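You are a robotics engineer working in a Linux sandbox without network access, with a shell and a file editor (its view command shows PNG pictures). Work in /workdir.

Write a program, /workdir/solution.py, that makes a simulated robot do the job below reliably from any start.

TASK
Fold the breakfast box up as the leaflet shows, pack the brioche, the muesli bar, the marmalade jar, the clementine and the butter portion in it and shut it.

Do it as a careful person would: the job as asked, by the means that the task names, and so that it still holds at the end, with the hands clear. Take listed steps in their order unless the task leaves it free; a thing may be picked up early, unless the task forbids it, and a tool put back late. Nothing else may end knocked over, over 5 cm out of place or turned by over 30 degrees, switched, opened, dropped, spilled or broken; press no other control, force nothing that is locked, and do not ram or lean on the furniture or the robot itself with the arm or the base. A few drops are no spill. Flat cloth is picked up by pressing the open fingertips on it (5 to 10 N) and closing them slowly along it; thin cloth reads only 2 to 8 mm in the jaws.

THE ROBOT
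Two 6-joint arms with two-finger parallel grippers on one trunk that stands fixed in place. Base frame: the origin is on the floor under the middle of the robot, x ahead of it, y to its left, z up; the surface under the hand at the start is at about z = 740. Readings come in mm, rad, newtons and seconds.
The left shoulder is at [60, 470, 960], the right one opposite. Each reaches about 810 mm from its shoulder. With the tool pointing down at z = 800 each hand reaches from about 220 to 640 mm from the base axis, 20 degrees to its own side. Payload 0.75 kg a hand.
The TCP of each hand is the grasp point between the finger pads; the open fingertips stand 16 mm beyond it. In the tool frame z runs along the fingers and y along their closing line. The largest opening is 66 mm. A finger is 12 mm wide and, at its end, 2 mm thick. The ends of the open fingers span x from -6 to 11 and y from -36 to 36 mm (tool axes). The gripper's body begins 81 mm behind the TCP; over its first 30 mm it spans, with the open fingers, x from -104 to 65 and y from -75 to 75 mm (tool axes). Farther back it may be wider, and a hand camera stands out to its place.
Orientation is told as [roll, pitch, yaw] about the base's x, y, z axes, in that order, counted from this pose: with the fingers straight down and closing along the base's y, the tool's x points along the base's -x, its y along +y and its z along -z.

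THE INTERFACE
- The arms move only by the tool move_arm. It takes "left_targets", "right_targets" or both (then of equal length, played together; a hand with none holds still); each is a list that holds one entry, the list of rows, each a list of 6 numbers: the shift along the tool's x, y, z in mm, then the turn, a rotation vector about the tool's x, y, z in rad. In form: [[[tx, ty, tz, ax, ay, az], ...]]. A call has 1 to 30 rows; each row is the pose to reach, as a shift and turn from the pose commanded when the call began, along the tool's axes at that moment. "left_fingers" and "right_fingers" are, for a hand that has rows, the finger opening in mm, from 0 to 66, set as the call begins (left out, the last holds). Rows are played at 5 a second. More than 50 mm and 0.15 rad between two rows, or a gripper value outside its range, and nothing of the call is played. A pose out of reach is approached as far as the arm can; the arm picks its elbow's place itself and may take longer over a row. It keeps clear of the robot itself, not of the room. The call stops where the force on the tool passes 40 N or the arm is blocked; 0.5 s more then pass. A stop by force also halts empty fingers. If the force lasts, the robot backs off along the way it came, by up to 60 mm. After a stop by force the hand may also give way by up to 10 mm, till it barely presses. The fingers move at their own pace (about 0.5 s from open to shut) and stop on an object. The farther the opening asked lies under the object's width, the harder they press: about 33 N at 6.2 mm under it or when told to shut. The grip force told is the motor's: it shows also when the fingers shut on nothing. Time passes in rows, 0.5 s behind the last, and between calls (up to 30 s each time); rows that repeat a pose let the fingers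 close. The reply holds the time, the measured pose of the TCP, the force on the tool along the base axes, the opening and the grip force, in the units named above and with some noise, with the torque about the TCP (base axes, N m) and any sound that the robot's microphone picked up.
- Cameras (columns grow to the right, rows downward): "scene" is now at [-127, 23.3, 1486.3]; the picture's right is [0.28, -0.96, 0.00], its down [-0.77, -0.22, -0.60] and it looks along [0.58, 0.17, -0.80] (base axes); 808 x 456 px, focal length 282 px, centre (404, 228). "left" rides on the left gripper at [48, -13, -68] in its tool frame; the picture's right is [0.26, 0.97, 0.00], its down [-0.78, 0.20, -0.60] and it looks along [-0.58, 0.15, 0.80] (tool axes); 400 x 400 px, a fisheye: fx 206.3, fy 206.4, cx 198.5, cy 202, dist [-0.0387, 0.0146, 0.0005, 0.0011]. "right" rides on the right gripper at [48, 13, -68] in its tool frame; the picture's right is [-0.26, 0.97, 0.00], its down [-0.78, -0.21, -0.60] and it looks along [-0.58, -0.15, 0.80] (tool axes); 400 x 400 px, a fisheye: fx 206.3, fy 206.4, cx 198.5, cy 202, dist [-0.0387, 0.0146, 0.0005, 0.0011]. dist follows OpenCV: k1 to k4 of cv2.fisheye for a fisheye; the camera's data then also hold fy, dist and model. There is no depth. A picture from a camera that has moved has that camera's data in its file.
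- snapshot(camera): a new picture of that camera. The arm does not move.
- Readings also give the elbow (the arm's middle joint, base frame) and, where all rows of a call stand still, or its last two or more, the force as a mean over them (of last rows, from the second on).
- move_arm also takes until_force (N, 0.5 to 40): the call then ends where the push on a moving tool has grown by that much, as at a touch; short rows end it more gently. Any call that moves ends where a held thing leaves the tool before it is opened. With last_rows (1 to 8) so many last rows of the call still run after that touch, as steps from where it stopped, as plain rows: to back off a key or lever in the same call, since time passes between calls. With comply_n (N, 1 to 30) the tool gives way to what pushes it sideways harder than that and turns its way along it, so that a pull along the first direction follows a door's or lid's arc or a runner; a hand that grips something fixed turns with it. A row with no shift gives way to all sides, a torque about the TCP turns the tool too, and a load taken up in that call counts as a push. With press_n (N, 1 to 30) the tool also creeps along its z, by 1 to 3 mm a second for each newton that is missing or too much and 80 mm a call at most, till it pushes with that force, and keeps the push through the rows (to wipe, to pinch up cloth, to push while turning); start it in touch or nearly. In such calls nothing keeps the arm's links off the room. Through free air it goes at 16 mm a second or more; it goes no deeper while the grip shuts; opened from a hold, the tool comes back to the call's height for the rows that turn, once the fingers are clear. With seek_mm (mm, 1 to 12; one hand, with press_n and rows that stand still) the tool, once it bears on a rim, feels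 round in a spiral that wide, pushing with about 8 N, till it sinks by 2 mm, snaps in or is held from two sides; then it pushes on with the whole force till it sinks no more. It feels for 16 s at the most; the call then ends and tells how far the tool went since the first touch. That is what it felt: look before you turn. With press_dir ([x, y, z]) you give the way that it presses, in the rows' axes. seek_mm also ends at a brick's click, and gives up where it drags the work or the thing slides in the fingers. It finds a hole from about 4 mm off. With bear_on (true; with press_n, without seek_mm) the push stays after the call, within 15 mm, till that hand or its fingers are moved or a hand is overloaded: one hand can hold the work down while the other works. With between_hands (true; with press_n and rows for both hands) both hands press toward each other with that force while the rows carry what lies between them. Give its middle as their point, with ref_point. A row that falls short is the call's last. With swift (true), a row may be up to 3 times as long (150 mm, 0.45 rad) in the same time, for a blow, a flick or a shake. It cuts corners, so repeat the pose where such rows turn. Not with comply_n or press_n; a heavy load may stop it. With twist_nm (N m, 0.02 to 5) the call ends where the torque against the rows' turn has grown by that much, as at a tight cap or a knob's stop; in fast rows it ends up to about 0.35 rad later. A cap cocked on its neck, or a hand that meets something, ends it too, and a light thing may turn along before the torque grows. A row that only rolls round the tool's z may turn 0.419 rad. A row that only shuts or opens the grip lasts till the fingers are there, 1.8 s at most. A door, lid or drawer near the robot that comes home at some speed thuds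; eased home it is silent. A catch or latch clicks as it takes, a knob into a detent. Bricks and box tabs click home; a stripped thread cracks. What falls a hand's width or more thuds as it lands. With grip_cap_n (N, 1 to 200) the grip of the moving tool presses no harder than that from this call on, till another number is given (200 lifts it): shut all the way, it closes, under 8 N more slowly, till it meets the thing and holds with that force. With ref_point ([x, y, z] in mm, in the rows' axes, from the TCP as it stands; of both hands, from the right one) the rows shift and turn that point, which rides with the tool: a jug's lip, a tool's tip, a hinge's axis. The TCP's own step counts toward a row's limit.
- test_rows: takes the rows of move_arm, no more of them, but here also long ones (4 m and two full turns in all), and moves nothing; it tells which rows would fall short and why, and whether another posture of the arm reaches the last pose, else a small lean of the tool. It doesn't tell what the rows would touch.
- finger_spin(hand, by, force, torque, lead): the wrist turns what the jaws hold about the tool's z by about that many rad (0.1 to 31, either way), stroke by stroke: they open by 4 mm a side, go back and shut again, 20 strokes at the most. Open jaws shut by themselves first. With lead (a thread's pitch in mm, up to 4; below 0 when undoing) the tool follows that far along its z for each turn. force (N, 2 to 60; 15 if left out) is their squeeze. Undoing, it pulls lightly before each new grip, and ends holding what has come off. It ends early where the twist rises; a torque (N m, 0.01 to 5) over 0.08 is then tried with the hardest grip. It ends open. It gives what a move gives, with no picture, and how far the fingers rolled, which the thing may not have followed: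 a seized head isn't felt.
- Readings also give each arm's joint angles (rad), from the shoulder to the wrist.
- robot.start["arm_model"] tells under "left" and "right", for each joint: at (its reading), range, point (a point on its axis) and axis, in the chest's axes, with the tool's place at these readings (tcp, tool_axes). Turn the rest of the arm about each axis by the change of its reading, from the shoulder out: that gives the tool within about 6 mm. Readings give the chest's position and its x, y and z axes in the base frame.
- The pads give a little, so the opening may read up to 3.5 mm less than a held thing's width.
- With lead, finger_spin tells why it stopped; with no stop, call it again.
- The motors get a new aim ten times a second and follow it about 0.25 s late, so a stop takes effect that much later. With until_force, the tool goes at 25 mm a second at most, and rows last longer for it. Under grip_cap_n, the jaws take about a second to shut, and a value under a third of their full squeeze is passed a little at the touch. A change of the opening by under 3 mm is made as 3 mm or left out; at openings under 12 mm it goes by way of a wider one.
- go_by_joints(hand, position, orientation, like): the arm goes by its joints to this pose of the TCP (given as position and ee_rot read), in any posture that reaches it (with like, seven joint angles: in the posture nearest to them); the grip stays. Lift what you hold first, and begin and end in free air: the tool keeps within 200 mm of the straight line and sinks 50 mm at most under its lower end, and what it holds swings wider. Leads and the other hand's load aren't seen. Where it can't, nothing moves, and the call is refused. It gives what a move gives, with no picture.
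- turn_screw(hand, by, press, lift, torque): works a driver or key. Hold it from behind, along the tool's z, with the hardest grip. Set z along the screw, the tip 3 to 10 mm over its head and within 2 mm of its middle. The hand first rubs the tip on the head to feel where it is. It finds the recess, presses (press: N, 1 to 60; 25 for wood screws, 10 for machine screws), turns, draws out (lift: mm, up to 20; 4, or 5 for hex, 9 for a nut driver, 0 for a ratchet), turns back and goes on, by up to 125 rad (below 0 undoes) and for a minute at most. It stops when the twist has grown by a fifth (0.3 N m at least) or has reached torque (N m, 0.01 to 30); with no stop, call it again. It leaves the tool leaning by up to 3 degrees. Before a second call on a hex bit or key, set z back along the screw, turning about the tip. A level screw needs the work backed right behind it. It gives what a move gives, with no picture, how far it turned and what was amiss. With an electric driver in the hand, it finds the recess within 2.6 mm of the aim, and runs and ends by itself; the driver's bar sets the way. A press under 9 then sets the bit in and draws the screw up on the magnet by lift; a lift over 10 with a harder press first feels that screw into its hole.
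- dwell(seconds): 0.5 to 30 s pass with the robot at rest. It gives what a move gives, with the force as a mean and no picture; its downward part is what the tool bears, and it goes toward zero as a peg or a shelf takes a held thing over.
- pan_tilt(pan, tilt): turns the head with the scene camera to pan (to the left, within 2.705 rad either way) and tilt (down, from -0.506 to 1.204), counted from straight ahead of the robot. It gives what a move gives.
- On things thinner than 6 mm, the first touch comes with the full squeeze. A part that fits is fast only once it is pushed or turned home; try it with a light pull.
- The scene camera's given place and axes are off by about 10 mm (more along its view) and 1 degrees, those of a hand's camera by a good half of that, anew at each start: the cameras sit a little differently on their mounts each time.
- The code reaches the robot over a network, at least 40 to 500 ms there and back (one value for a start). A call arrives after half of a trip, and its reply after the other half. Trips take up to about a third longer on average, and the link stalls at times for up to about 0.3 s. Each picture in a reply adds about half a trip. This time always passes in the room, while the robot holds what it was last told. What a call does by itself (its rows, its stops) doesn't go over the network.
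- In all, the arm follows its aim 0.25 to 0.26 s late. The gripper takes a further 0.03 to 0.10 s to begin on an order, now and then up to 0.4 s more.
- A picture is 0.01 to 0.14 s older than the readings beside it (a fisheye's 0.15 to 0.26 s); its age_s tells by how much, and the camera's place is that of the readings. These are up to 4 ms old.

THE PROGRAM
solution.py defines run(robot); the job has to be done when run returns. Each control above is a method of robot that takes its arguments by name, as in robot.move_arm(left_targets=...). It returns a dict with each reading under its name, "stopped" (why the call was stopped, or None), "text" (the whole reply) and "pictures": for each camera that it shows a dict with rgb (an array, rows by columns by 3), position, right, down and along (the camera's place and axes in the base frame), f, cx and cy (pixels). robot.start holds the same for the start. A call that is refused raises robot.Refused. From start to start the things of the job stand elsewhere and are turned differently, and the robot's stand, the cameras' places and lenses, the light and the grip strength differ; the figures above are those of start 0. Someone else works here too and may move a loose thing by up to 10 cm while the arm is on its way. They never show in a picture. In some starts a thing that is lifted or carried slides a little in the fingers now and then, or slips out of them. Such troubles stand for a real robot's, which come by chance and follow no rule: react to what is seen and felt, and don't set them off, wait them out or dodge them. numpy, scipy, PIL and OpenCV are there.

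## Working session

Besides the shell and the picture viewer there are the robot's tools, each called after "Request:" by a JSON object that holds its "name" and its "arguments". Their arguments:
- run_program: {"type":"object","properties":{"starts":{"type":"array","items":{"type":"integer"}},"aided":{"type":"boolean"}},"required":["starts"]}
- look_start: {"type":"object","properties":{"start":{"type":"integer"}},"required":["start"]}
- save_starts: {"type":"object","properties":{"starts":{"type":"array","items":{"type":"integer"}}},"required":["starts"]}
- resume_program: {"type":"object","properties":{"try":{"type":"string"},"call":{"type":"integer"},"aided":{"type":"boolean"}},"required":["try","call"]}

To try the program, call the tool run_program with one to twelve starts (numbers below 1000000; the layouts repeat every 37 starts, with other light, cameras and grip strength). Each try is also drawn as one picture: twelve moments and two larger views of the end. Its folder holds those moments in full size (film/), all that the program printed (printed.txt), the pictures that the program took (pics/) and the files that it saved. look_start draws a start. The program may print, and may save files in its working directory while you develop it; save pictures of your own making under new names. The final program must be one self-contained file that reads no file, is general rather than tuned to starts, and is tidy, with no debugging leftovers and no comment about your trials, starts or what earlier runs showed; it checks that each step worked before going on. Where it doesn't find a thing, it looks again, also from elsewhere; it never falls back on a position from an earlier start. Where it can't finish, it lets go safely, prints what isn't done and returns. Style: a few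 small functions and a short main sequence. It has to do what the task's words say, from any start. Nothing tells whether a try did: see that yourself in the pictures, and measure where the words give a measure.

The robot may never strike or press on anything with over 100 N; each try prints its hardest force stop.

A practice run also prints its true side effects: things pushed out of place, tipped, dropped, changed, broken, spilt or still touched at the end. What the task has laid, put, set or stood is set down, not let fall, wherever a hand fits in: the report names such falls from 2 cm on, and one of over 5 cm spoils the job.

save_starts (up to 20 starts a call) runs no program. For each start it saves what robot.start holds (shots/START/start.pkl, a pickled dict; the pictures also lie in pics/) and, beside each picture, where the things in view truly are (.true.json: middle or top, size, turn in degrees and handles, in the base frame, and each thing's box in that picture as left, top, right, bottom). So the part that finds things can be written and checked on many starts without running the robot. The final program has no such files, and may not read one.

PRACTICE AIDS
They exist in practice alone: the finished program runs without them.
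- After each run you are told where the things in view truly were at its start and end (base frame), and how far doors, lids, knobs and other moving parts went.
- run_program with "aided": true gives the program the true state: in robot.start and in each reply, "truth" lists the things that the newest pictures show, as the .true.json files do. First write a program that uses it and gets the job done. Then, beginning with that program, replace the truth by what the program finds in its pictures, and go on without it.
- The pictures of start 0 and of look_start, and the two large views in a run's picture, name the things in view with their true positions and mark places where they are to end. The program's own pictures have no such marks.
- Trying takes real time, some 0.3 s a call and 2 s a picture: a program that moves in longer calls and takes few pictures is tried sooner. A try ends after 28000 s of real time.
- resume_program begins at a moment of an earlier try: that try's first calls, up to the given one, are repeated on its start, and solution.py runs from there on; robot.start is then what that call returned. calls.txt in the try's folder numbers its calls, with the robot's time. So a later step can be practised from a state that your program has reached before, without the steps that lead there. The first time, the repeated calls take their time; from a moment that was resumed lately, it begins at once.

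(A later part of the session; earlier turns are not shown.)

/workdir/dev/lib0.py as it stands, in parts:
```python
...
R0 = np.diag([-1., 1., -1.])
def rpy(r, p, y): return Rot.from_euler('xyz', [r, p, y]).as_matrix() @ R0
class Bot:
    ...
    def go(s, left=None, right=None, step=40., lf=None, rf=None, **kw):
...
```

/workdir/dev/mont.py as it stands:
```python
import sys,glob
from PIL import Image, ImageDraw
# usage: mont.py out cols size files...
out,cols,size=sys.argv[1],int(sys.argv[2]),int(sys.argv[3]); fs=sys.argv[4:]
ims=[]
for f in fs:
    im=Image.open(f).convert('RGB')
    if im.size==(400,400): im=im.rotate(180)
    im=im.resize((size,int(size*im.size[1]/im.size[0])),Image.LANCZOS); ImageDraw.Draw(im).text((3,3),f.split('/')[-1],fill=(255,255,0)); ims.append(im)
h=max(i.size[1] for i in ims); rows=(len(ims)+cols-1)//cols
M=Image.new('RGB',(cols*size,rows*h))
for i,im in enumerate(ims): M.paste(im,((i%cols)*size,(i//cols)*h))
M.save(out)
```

View /workdir/view/a.png

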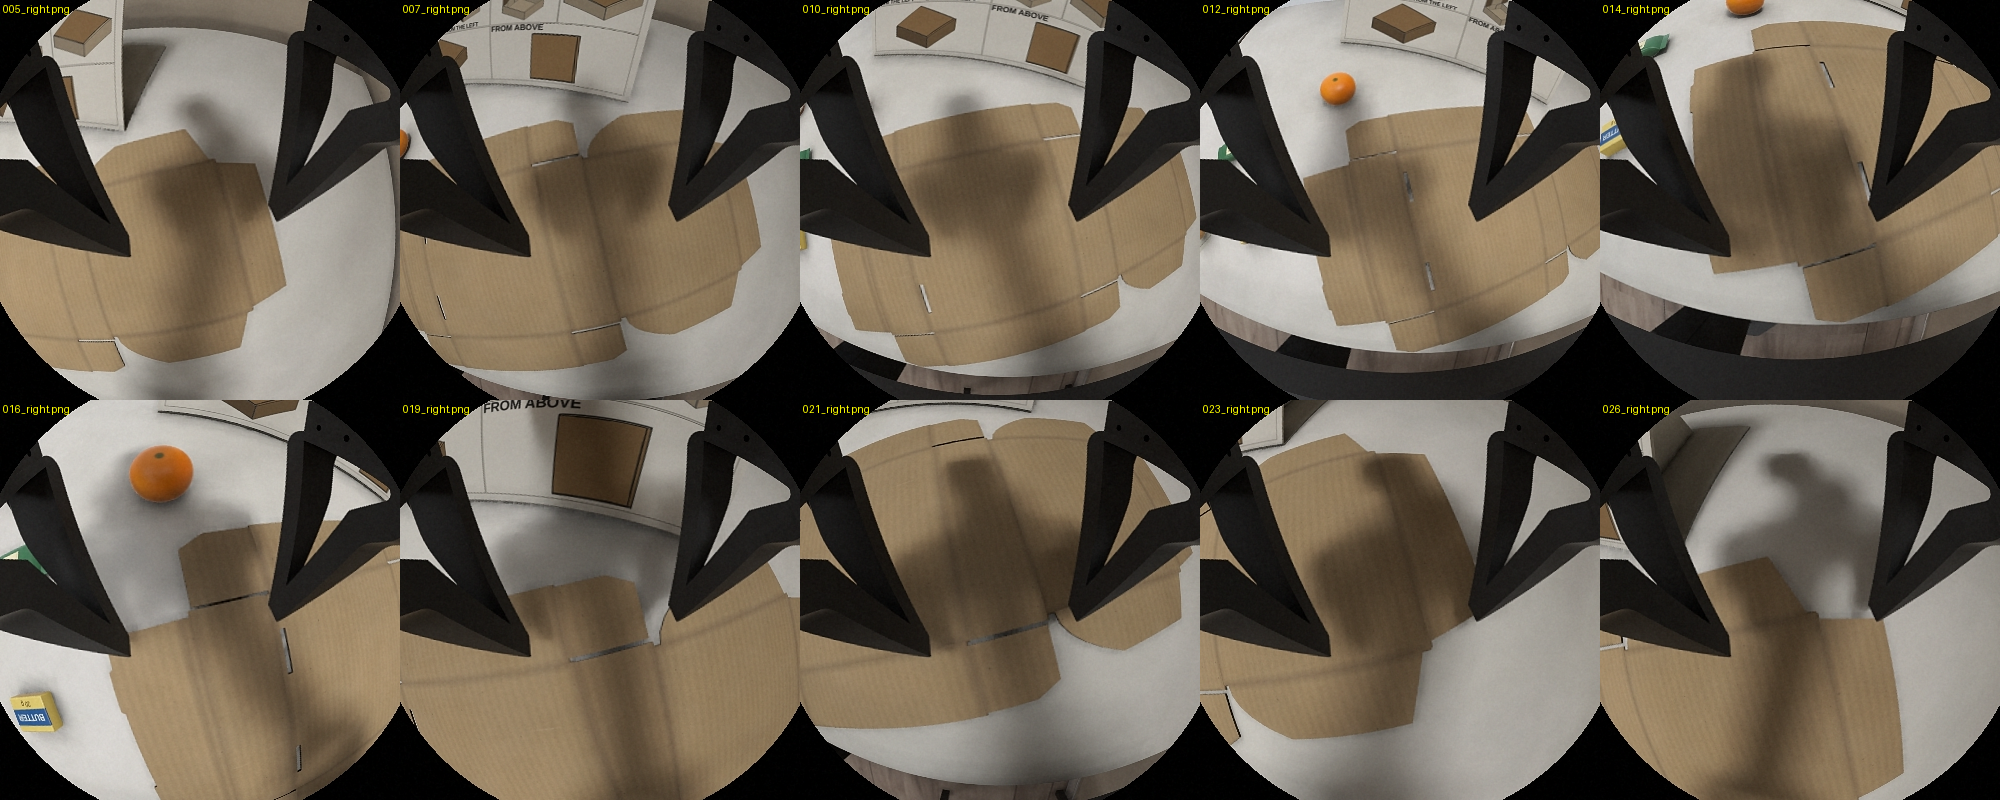

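View /workdir/runs/004_start14/film.png

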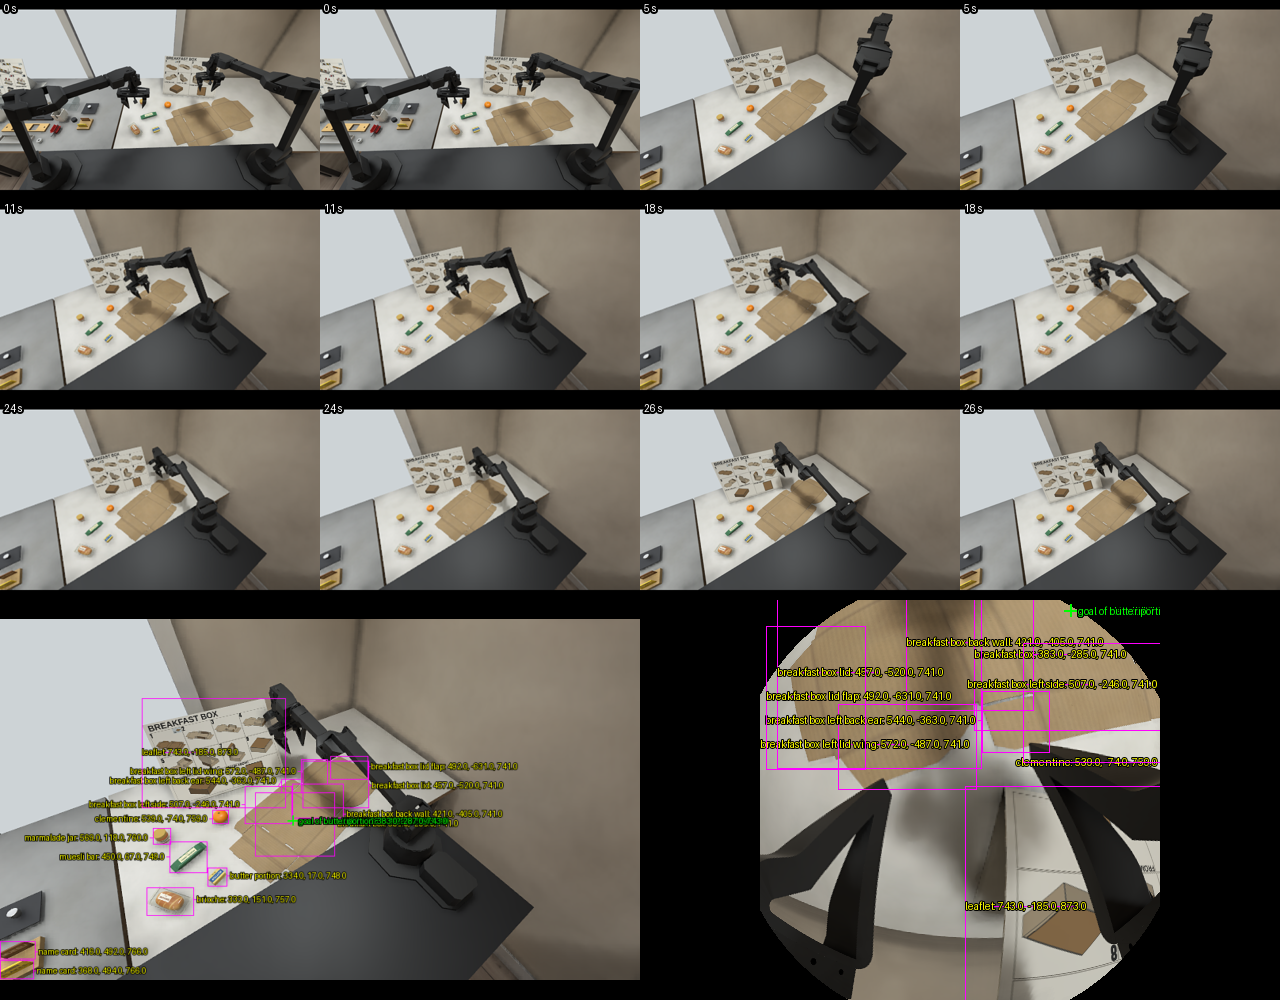

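```bash
cd /workdir
cat > dev/vis0.py <<'E'
import numpy as np, cv2, json
from scipy.spatial.transform import Rotation as Rot
from scipy.optimize import least_squares
def load(path):
    p=json.load(open(path[:-4]+'.json')); p['rgb']=cv2.imread(path)[:,:,::-1].copy()
    return p
def camT(p):
    T=np.eye(4); T[:3,:3]=np.array([p['right'],p['down'],p['along']]).T; T[:3,3]=p['position']
    U,_,V=np.linalg.svd(T[:3,:3]); T[:3,:3]=U@V
    return T
def proj(p,T,X):
    c=(X-T[:3,3])@T[:3,:3]
    if 'dist' not in p: return np.stack([p['cx']+p['f']*c[...,0]/c[...,2],p['cy']+p['f']*c[...,1]/c[...,2]],-1)
    r=np.hypot(c[...,0],c[...,1])+1e-9; t=np.arctan2(r,c[...,2]); k=p['dist']; t2=t*t
    d=t*(1+t2*(k[0]+t2*(k[1]+t2*(k[2]+t2*k[3]))))/r
    return np.stack([p['cx']+p['f']*d*c[...,0],p['cy']+p['fy']*d*c[...,1]],-1)
def boxT(x,y,yawdeg,z=740):
    T=np.eye(4); T[:3,:3]=Rot.from_euler('z',yawdeg-180,degrees=True).as_matrix(); T[:3,3]=[x,y,z]; return T
def rect(p,Tc,u0,u1,v0,v1,s=2,z=3):
    # picture: up = +u, left = +v
    v,u=np.meshgrid(np.arange(v1,v0,-1/s),np.arange(u1,u0,-1/s))
    m=proj(p,Tc,np.stack([u,v,0*u+z],-1)).astype(np.float32)
    return cv2.remap(p['rgb'],m[...,0],m[...,1],cv2.INTER_CUBIC)
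E
python3 - <<'E'
import sys; sys.path.insert(0,'dev')
from vis0 import *
B=boxT(383,-285,-162)
ims=[]
for n in ['005_right','007_right','012_right','003_scene']:
    p=load(f'runs/004_start14/pics/{n}.png'); T=np.linalg.inv(B)@camT(p)
    im=rect(p,T,-200,200,-430,260,1.4)
    for u in range(-200,201,50): cv2.line(im,(0,int((200-u)*1.4)),(10,int((200-u)*1.4)),(255,0,0))
    cv2.rectangle(im,(int((260-96.5)*1.4),int((200-101.5)*1.4)),(int((260+96.5)*1.4),int((200+101.5)*1.4)),(255,0,0))
    ims.append(im)
cv2.imwrite('view/a.png',np.vstack([np.hstack(ims[:2]),np.hstack(ims[2:])])[:,:,::-1])
E
```

```text
(no output)
```

View /workdir/view/a.png

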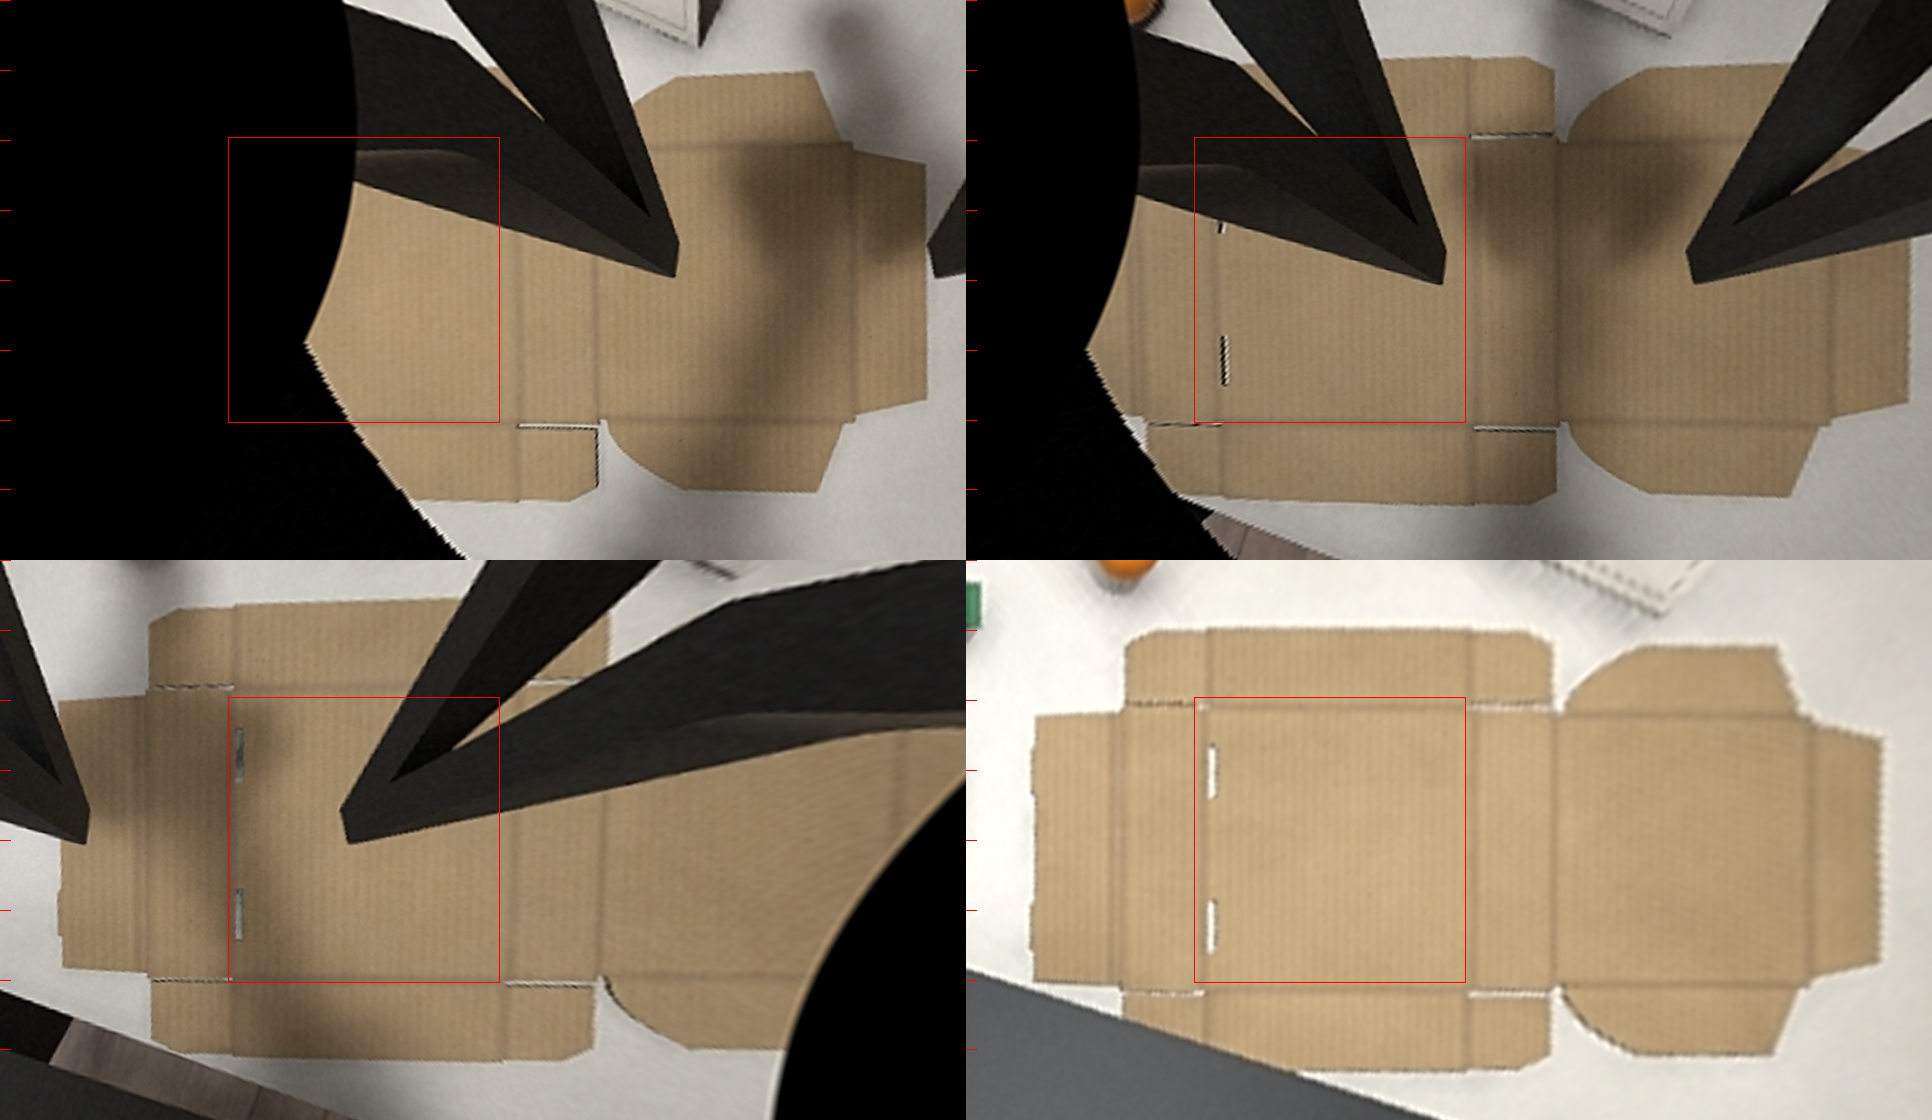

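```bash
cd /workdir; cat > dev/fitshape.py <<'E'
import sys,glob; sys.path.insert(0,'dev')
from vis0 import *
from scipy.ndimage import map_coordinates
names=dict(iw=215.5,tab=218,t0=40,t1=74,iu=96,iu2=98,ev=152,eu1=148,eu=157.5,ev1=132,w0=160,w1u=118,w1v=170,w2u=135,w2v=188,wu=148,w3v=215,w4v=312,w5v=330,fu0=92,fu1=82,fv=388)
def outline(x):
    g=dict(zip(names,x)); G=type('G',(),g)
    ch=[[(0,G.iw),(G.t0,G.iw)],[(G.t0+1,G.tab),(G.t1-1,G.tab)],[(G.t1,G.iw),(G.iu,G.iw),(G.iu2,161.5)],[(105,G.ev),(G.eu1,G.ev),(G.eu,G.ev1),(G.eu,93.2)],[(159.6,93.2),(159.6,-93.2)],[(G.eu,-93.2),(G.eu,-G.ev1),(G.eu1,-G.ev),(105,-G.ev)],
      [(99,-G.w0),(118,-G.w1v),(135,-G.w2v),(G.wu,-G.w3v),(G.wu,-G.w4v),(97,-G.w5v)],[(G.fu0,-337.6),(G.fu1,-G.fv),(0,-G.fv)]]
    S=[(np.array(a),np.array(b)) for c in ch for a,b in zip(c,c[1:])]
    S+= [(b*[-1,1],a*[-1,1]) for a,b in S]
    return S
x0=np.array(list(names.values()),float)
N=[max(2,int(np.linalg.norm(a-b)/3)) for a,b in outline(x0)]
def pts(x):
    P=[];D=[]
    for (a,b),n in zip(outline(x),N):
        t=(np.arange(n)+.5)/n; P.append(a+t[:,None]*(b-a)); d=(b-a)/np.linalg.norm(b-a); D.append(np.tile(d,(n,1)))
    P=np.vstack(P);D=np.vstack(D)
    return np.c_[P,np.full(len(P),3.)],np.c_[D,np.zeros(len(P))]
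def ex(T,d):
    A=np.eye(4);A[:3,:3]=Rot.from_rotvec(d[3:]/200).as_matrix();A[:3,3]=d[:3]; return T@A
B=boxT(383,-285,-162.3)
pics=[load(f) for f in sorted(glob.glob('runs/004_start14/pics/*_right.png'))[1:]]
T0=[np.linalg.inv(B)@camT(p) for p in pics]; Ts=list(T0)
def zfix(P,D,T):
    out=np.c_[-D[:,1],D[:,0]]; P=P.copy(); c=T[:3,3]
    P[((c[:2]-P[:,:2])*out).sum(1)>0,2]=0; return P
def match(p,T,x,rng):
    P,D=pts(x);P=zfix(P,D,T); a=proj(p,T,P); o=proj(p,T,P+np.c_[-D[:,1],D[:,0],0*D[:,0]])-a; t=proj(p,T,P+D)-a; t/=np.linalg.norm(t,axis=1)[:,None]
    n=np.c_[-t[:,1],t[:,0]]; n*=np.sign((n*o).sum(1))[:,None]
    s=np.arange(-rng-2,rng+2.01,.25); q=a[:,None]+n[:,None]*s[None,:,None]
    im=cv2.GaussianBlur(p['rgb'].astype(np.float32),(0,0),.7)
    c=np.stack([map_coordinates(im[...,k],[q[...,1],q[...,0]],order=1) for k in range(3)],-1)
    ch=(c[...,0]-c[...,2])/(c.sum(-1)+10); bl=c[...,2]
    g=(bl[:,12:-4]-bl[:,4:-12])*((ch[:,:-16]-ch[:,16:])>.07)*(c[:,16:].sum(-1)>150)
    k=g.argmax(1); ok=(g.max(1)>8)&(k>0)&(k<g.shape[1]-1)
    return ok,a+n*s[8:-8][k][:,None],n
x=x0.copy()
for it,rng in enumerate([25,15,8,4,4,3,3]):
    M=[match(p,T,x,rng) for p,T in zip(pics,Ts)]
    def res(z):
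        xx=x+z[:len(x)]; P,D=pts(xx); r=[z[:len(x)]*(100 if it<3 else .05)]
        for i,(p,T,(ok,q,n)) in enumerate(zip(pics,Ts,M)):
            d=z[len(x)+6*i:][:6]; r.append(((proj(p,ex(T,d),zfix(P,D,T)[ok])-q[ok])*n[ok]).sum(1)); r.append(d*.1)
        return np.concatenate(r)
    s=least_squares(res,np.zeros(len(x)+6*len(pics)),loss='soft_l1',f_scale=max(.4,rng/10),max_nfev=12); z=s.x
    x=x+z[:len(x)]; Ts=[ex(T,z[len(x)+6*i:][:6]) for i,T in enumerate(Ts)]
    print(it,np.median(np.abs(s.fun)),len(s.fun))
print({k:round(float(v),1) for k,v in zip(names,x)})
for a,b in zip(T0,Ts): print((b[:3,3]-a[:3,3]).round(1),np.degrees(Rot.from_matrix(b[:3,:3]@a[:3,:3].T).as_rotvec()).round(2))
acc=0;W=0;s=2.8
for p,T in zip(pics,Ts):
    im=rect(p,T,-175,175,-400,230,s).astype(float)
    v,u=np.meshgrid(np.arange(230,-400,-1/s),np.arange(175,-175,-1/s))
    d=np.linalg.norm(np.stack([u,v,0*u],-1)-T[:3,3],axis=-1)
    w=cv2.erode((im[...,0]>66).astype(np.uint8),np.ones((15,15)))*(100/d)**10+1e-12
    acc=acc+im*w[...,None];W=W+w
im=(acc/W[...,None]).astype(np.uint8)
for a,b in outline(x): cv2.line(im,(int((230-a[1])*s),int((175-a[0])*s)),(int((230-b[1])*s),int((175-b[0])*s)),(255,0,0))
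cv2.imwrite('view/a.png',im[:,:,::-1])
E
time python3 dev/fitshape.py
```

```text
0 0.6616419837746026 2654
1 0.2503578161414514 2686
2 0.23745529404224047 2670
3 0.15733990523442465 2666
4 0.20768857287703288 2674
5 0.22538264300057442 2670
6 0.2339598803963375 2670
{'iw': 217.7, 'tab': 220.7, 't0': 40.5, 't1': 73.7, 'iu': 95.9, 'iu2': 98.7, 'ev': 153.3, 'eu1': 147.6, 'eu': 157.7, 'ev1': 133.2, 'w0': 160.3, 'w1u': 118.0, 'w1v': 169.7, 'w2u': 135.0, 'w2v': 192.3, 'wu': 147.0, 'w3v': 216.2, 'w4v': 311.7, 'w5v': 331.6, 'fu0': 92.5, 'fu1': 80.5, 'fv': 387.8}
[ 2.6 -3.5 -4.4] [ 3.01  0.52 -0.91]
[ 5.5 -3.9 -4.5] [ 2.75  1.05 -0.65]
[ 4.9 -8.4 -3.8] [ 2.45  1.57 -0.76]
[ 5.5 -8.6 -1.8] [ 2.08  1.92 -0.49]
[ 7.8 -6.3 -0.3] [ 1.66  2.07 -1.01]
[  2.3  -8.9 -16. ] [ 1.55  4.33 -0.13]
[ 4.1 -4.  -3.4] [ 2.84  0.79 -0.43]
[ 9.4 -3.1 -4.5] [ 2.24  1.1  -1.41]
[ 3.9  3.7 -5.6] [ 2.54  0.41 -1.13]
[ -0.6  -3.  -18.1] [ 3.99  2.78 -0.01]
real	0m10.431s
user	0m16.765s
sys	0m0.634s
```

View /workdir/view/a.png

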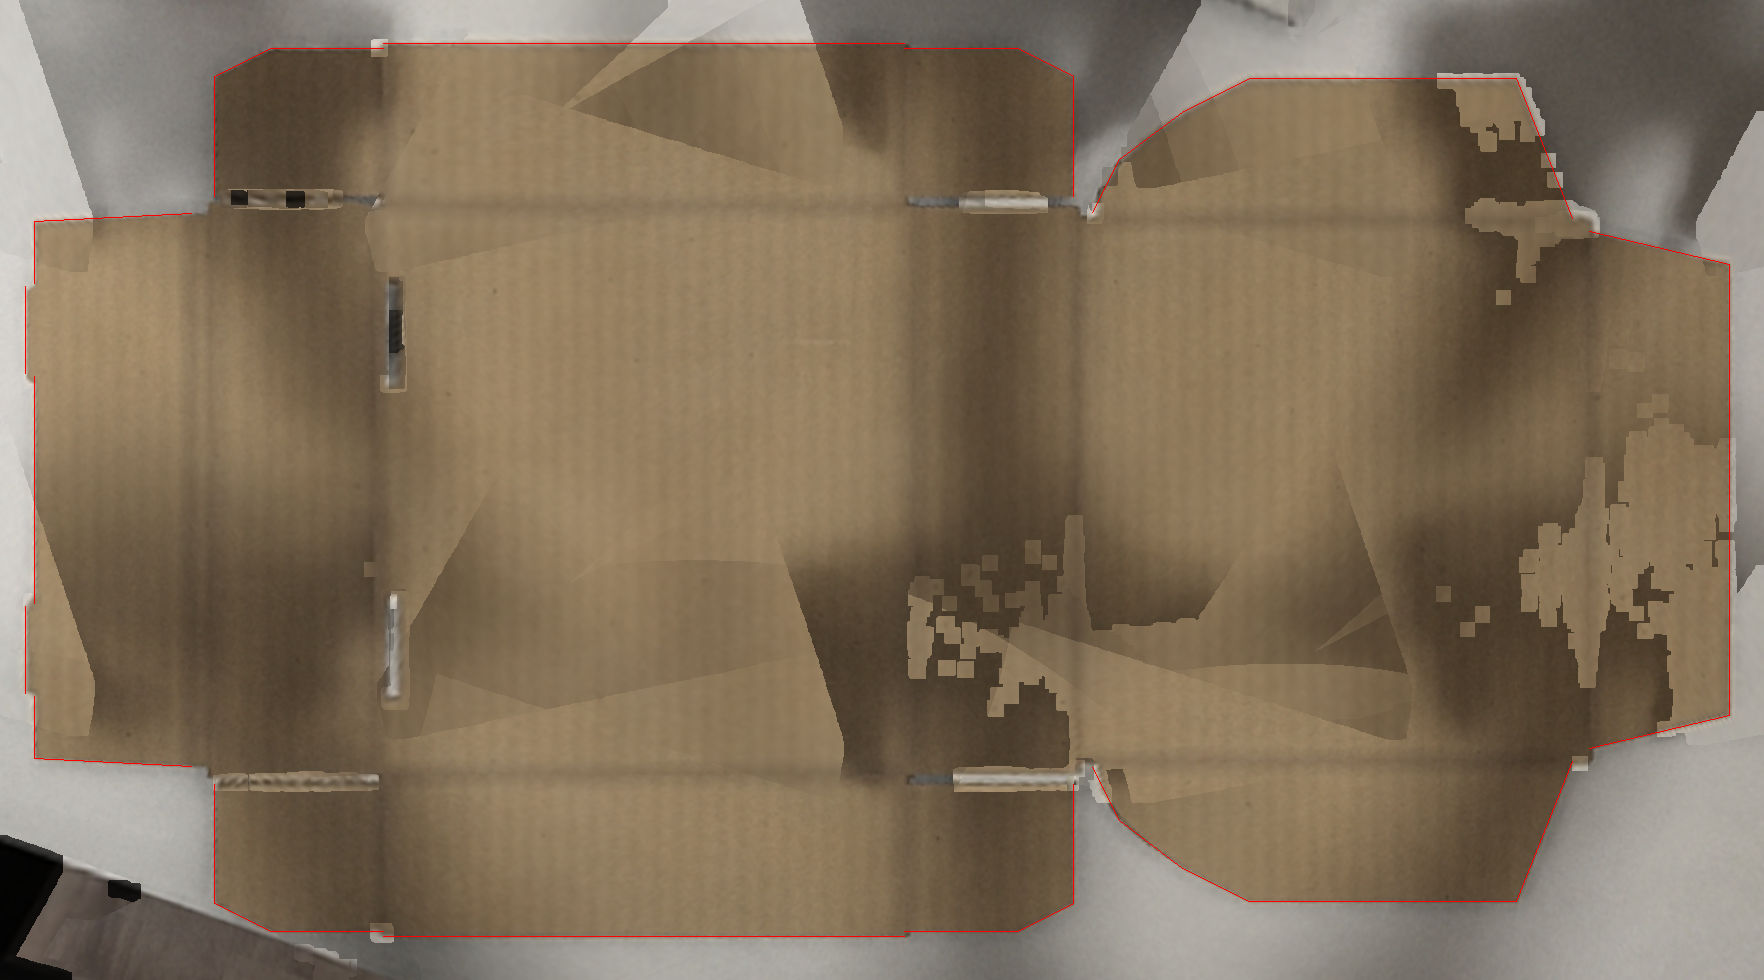

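```bash
cd /workdir
python3 - <<'E'
import sys; sys.path.insert(0,'dev')
from vis0 import *
ims=[]
for s in range(37):
    p=load(f'shots/{s}/pics/000_scene.png'); T=camT(p); k=.19
    im=rect(p,T,0,1000,-900,600,k,z=740)
    for x in (200,400,600): cv2.line(im,(0,int((1000-x)*k)),(400,int((1000-x)*k)),(255,0,0))
    cv2.line(im,(int(600*k),0),(int(600*k),300),(255,0,0))
    cv2.putText(im,str(s),(3,185),0,.5,(255,255,0)); ims.append(im)
ims+=[0*im]*5
cv2.imwrite('view/a.png',np.vstack([np.hstack(ims[i*7:i*7+7]) for i in range(6)])[:,:,::-1])
o=[]
for h in ('left','right'):
    A=np.array([cv2.imread(f'shots/{s}/pics/000_{h}.png') for s in range(37)])
    o.append(cv2.resize(A.mean(0).astype(np.uint8),None,fx=1.2,fy=1.2))
cv2.imwrite('view/b.png',np.hstack(o))
E
```

```text
(no output)
```

View /workdir/view/a.png

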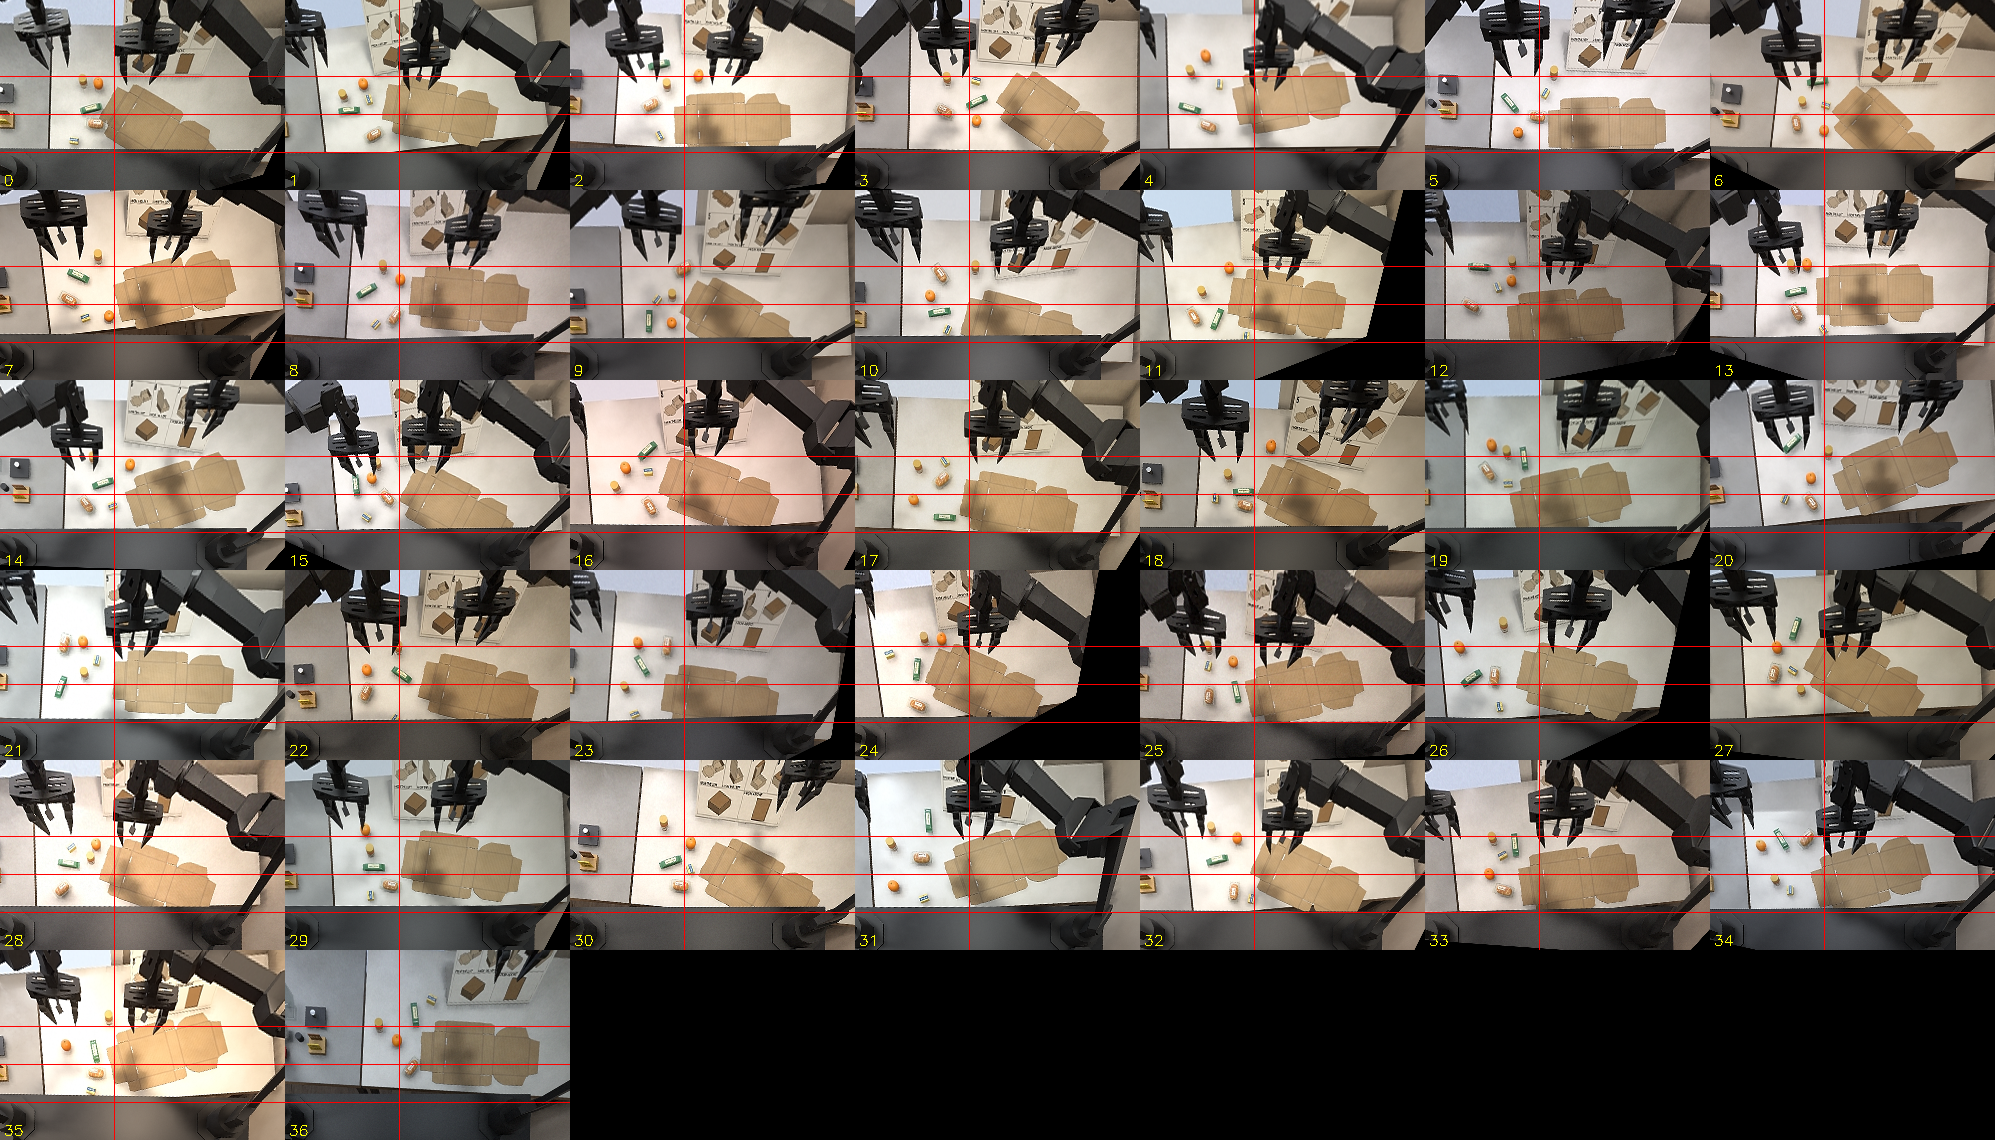

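View /workdir/view/b.png

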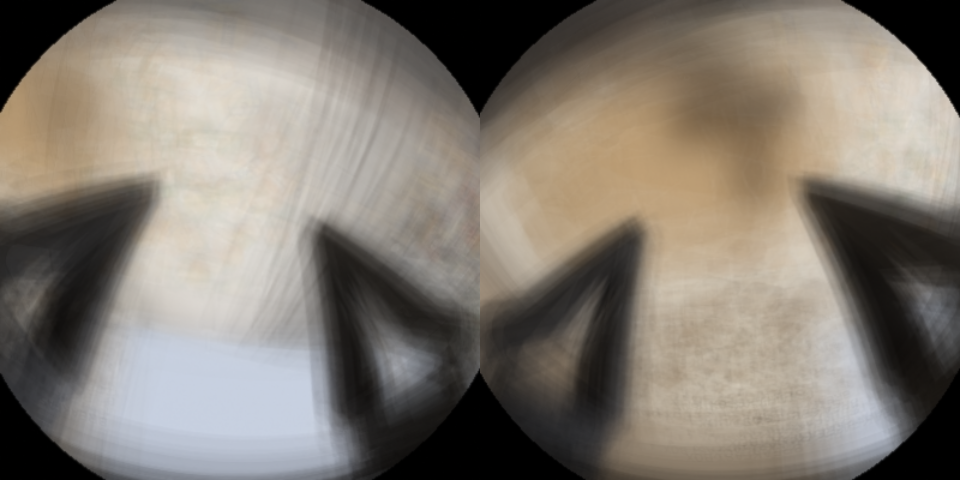

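```bash
cd /workdir; cat > dev/kin.py <<'E'
import numpy as np
from scipy.spatial.transform import Rotation as Rot
SIDE = {'left': -1, 'right': 1}
def rx(a): c, s = np.cos(a), np.sin(a); return np.array([[1, 0, 0], [0, c, -s], [0, s, c]])
def ry(a): c, s = np.cos(a), np.sin(a); return np.array([[c, 0, s], [0, 1, 0], [-s, 0, c]])
def rz(a): c, s = np.cos(a), np.sin(a); return np.array([[c, -s, 0], [s, c, 0], [0, 0, 1]])
def pose(p=(0, 0, 0), R=np.eye(3)):
    T = np.eye(4); T[:3, :3] = R; T[:3, 3] = p; return T
UPPER, FORE, HAND, CRANK = 305.9, 300.0, 199.8, 0.196
def fk(h, q, parts=False):
    s = SIDE[h]; sh = np.array([60, -470. * s, 960])
    A = rz(s * q[0]); e = sh + A @ ry(q[1] + CRANK) @ [0, 0, UPPER]
    F = A @ ry(q[1] + q[2]); w = e + F[:, 2] * FORE
    G = F @ rz(s * q[3]); R = G @ ry(q[4]) @ rz(s * q[5])
    T = pose(w + R[:, 2] * HAND, R)
    if parts: return T, np.array([sh, sh, e, w, w, w]), np.array([s * A[:, 2], A[:, 1], A[:, 1], s * F[:, 2], G[:, 1], s * R[:, 2]])
    return T
def ik(h, T):
    s = SIDE[h]; w = T[:3, 3] - T[:3, 2] * HAND - [60, -470. * s, 960]
    d = np.linalg.norm(w); psi = np.arctan2(w[1], w[0])
    if d > UPPER + FORE - 0.5: return None
    bend = np.arccos((d * d - UPPER ** 2 - FORE ** 2) / (2 * UPPER * FORE))
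    q2 = np.arctan2(np.hypot(w[0], w[1]), w[2]) - np.arctan2(FORE * np.sin(bend), UPPER + FORE * np.cos(bend)) - CRANK
    q3 = bend + CRANK
    M = (rz(psi) @ ry(q2 + q3)).T @ T[:3, :3]
    return np.array([s * psi, q2, q3, s * np.arctan2(M[1, 2], M[0, 2]), np.arccos(np.clip(M[2, 2], -1, 1)), s * np.arctan2(M[2, 1], -M[2, 0])])
LO = np.array([-3.05, -1.81, 0.3, -3.05, 0.15, -3.05]); HI = np.array([3.05, 1.2217, 3.1, 3.05, 2.199, 3.05])
def margin(h, T):
    q = ik(h, T)
    return -1 if q is None else min((q - LO).min(), (HI - q).min())
E
python3 - <<'E'
import sys; sys.path.insert(0,'dev')
from kin import *; from lib0 import *; from vis0 import camT
np.set_printoptions(suppress=True,precision=3,linewidth=200)
for s in range(6):
    d=pickle.load(open(f'shots/{s}/start.pkl','rb'))
    for h in ('left','right'):
        T=pose(d[h+'_position'],rpy(*d[h+'_ee_rot'])); p=d['pictures'][h]
        M=np.linalg.inv(T)@camT(p)
        print(s,h,ik(h,T)-np.delete(d['arm_model'][h]['at'],2),M[:3,3].round(1),M[:3,2],p['f'],p['cx'],p['cy'])
    print({k:v for k,v in d['pictures']['scene'].items() if k in('f','cx','cy','position')})
E
cat > dev/e3.py <<'E'
def run(robot):
    b = Bot(robot); rng = np.random.default_rng(1); log = []
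    t = [t for t in robot.start['truth'] if t['name'] == 'breakfast box'][0]
    c = np.array(t['centre']); park = {'left': ([330, 470, 1020], rpy(0, 0, 0)), 'right': ([330, -470, 1020], rpy(0, 0, 0))}
    b.go(left=[park['left']], right=[park['right']])
    def snap(h, tag):
        p = robot.snapshot(camera=h)['pictures'][h]
        log.append(dict(h=h, tag=tag, pic=p, r={k: v for k, v in b.last.items() if k not in ('truth', 'pictures')}, cmd=dict(b.cmd), box=t))
    for h in ('left', 'right'):
        s = SIDE[h]; n = 0
        while n < 20:
            p = np.array([rng.uniform(260, 500), rng.uniform(-100, 200) if h == 'left' else rng.uniform(-350, 100), rng.uniform(830, 900)])
            psi = np.arctan2(p[1] + 470 * s, p[0] - 60)
            R = rz(psi) @ ry(-rng.uniform(0, 0.9)) @ rx(rng.uniform(-.5, .5)) @ rz(rng.uniform(-2.6, 2.6)) @ R0
            T = pose(p, R); cam = p + R @ [48, 13 * s, -68]; al = R @ [-.58, -.15 * s, .8]
            to = c + [0, -50 if s > 0 else 50, 0] - cam
            if margin(h, T) < .03 or al @ to / np.linalg.norm(to) < .85: continue
            q0 = ik(h, pose(*b.cmd[h])); q1 = ik(h, T)
            path = [fk(h, q0 + (q1 - q0) * k / 8) for k in range(1, 9)]
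            path = [(P[:3, 3] + [0, 0, max(0, 830 - P[2, 3])], P[:3, :3]) for P in path]
            r = b.go(**{h: path}); n += 1
            if 'out of reach' in r['text']: print('OOR'); b.cmd[h] = b.pose(h)
            b.last = robot.dwell(seconds=0.5)
            snap(h, 'pose')
            if n == 20:
                for o in (45, 25, 6, 66):
                    b.go(**{h: [b.cmd[h]] * 3}, lf=o, rf=o); snap(h, 'open')
        b.go(**{h: [(b.cmd[h][0] + [0, 0, 60], b.cmd[h][1])]})
        q0 = ik(h, pose(*b.cmd[h])); q1 = ik(h, pose(*park[h]))
        b.go(**{h: [(P[:3, 3], P[:3, :3]) for P in [fk(h, q0 + (q1 - q0) * k / 8) for k in range(1, 9)]]})
    pickle.dump(log, open('log.pkl', 'wb'))
E
cat dev/lib0.py dev/kin.py dev/e3.py > solution.py
```

```text
0 left [ 0.    -0.     0.001  0.    -0.001  0.001] [ 47.  -13.  -66.7] [-0.579  0.153  0.801] 206.3 198.5 202.0
0 right [ 0.    -0.001  0.002 -0.    -0.     0.   ] [ 46.9  13.4 -68.1] [-0.579 -0.153  0.801] 206.3 198.5 202.0
{'position': array([-127. ,   23.3, 1486.3]), 'f': 281.9, 'cx': 404.0, 'cy': 228.0}
1 left [-0.    -0.002  0.002 -0.    -0.002  0.001] [ 46.7 -13.3 -66.7] [-0.576  0.153  0.803] 206.3 198.5 202.0
1 right [ 0.001 -0.     0.001 -0.001 -0.001  0.002] [ 46.9  13.1 -68. ] [-0.576 -0.153  0.803] 206.3 198.5 202.0
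{'position': array([-132.5,    9.7, 1477.5]), 'f': 356.4, 'cx': 404.0, 'cy': 228.0}
2 left [ 0.    -0.002  0.002 -0.    -0.002  0.   ] [ 47.  -13.5 -66.5] [-0.577  0.155  0.802] 206.3 198.5 202.0
2 right [ 0.    -0.     0.    -0.    -0.     0.001] [ 46.9  13.2 -67.9] [-0.578 -0.152  0.802] 206.3 198.5 202.0
{'position': array([-123.1,   13.9, 1488.3]), 'f': 318.8, 'cx': 404.0, 'cy': 228.0}
3 left [-0.    -0.     0.     0.     0.     0.001] [ 47.  -13.4 -66.8] [-0.578  0.152  0.802] 206.3 198.5 202.0
3 right [ 0.    -0.001  0.001 -0.001 -0.002  0.001] [ 47.   13.5 -67.8] [-0.576 -0.154  0.803] 206.3 198.5 202.0
{'position': array([-122.5,   -7.2, 1488.1]), 'f': 372.9, 'cx': 404.0, 'cy': 228.0}
4 left [ 0.     0.     0.    -0.001 -0.     0.001] [ 46.9 -13.4 -67. ] [-0.577  0.151  0.803] 206.3 198.5 202.0
4 right [ 0.    -0.     0.    -0.001 -0.     0.001] [ 47.3  13.3 -68.1] [-0.576 -0.153  0.803] 206.3 198.5 202.0
{'position': array([-115.9,    0.9, 1496.9]), 'f': 275.9, 'cx': 404.0, 'cy': 228.0}
5 left [-0.     0.    -0.001  0.     0.     0.   ] [ 46.9 -13.4 -66.8] [-0.578  0.153  0.802] 206.3 198.5 202.0
5 right [ 0.001 -0.001  0.001 -0.001 -0.001  0.   ] [ 46.9  13.1 -67.8] [-0.576 -0.153  0.803] 206.3 198.5 202.0
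{'position': array([-142.7,  -22.1, 1471.2]), 'f': 293.8, 'cx': 404.0, 'cy': 228.0}
```

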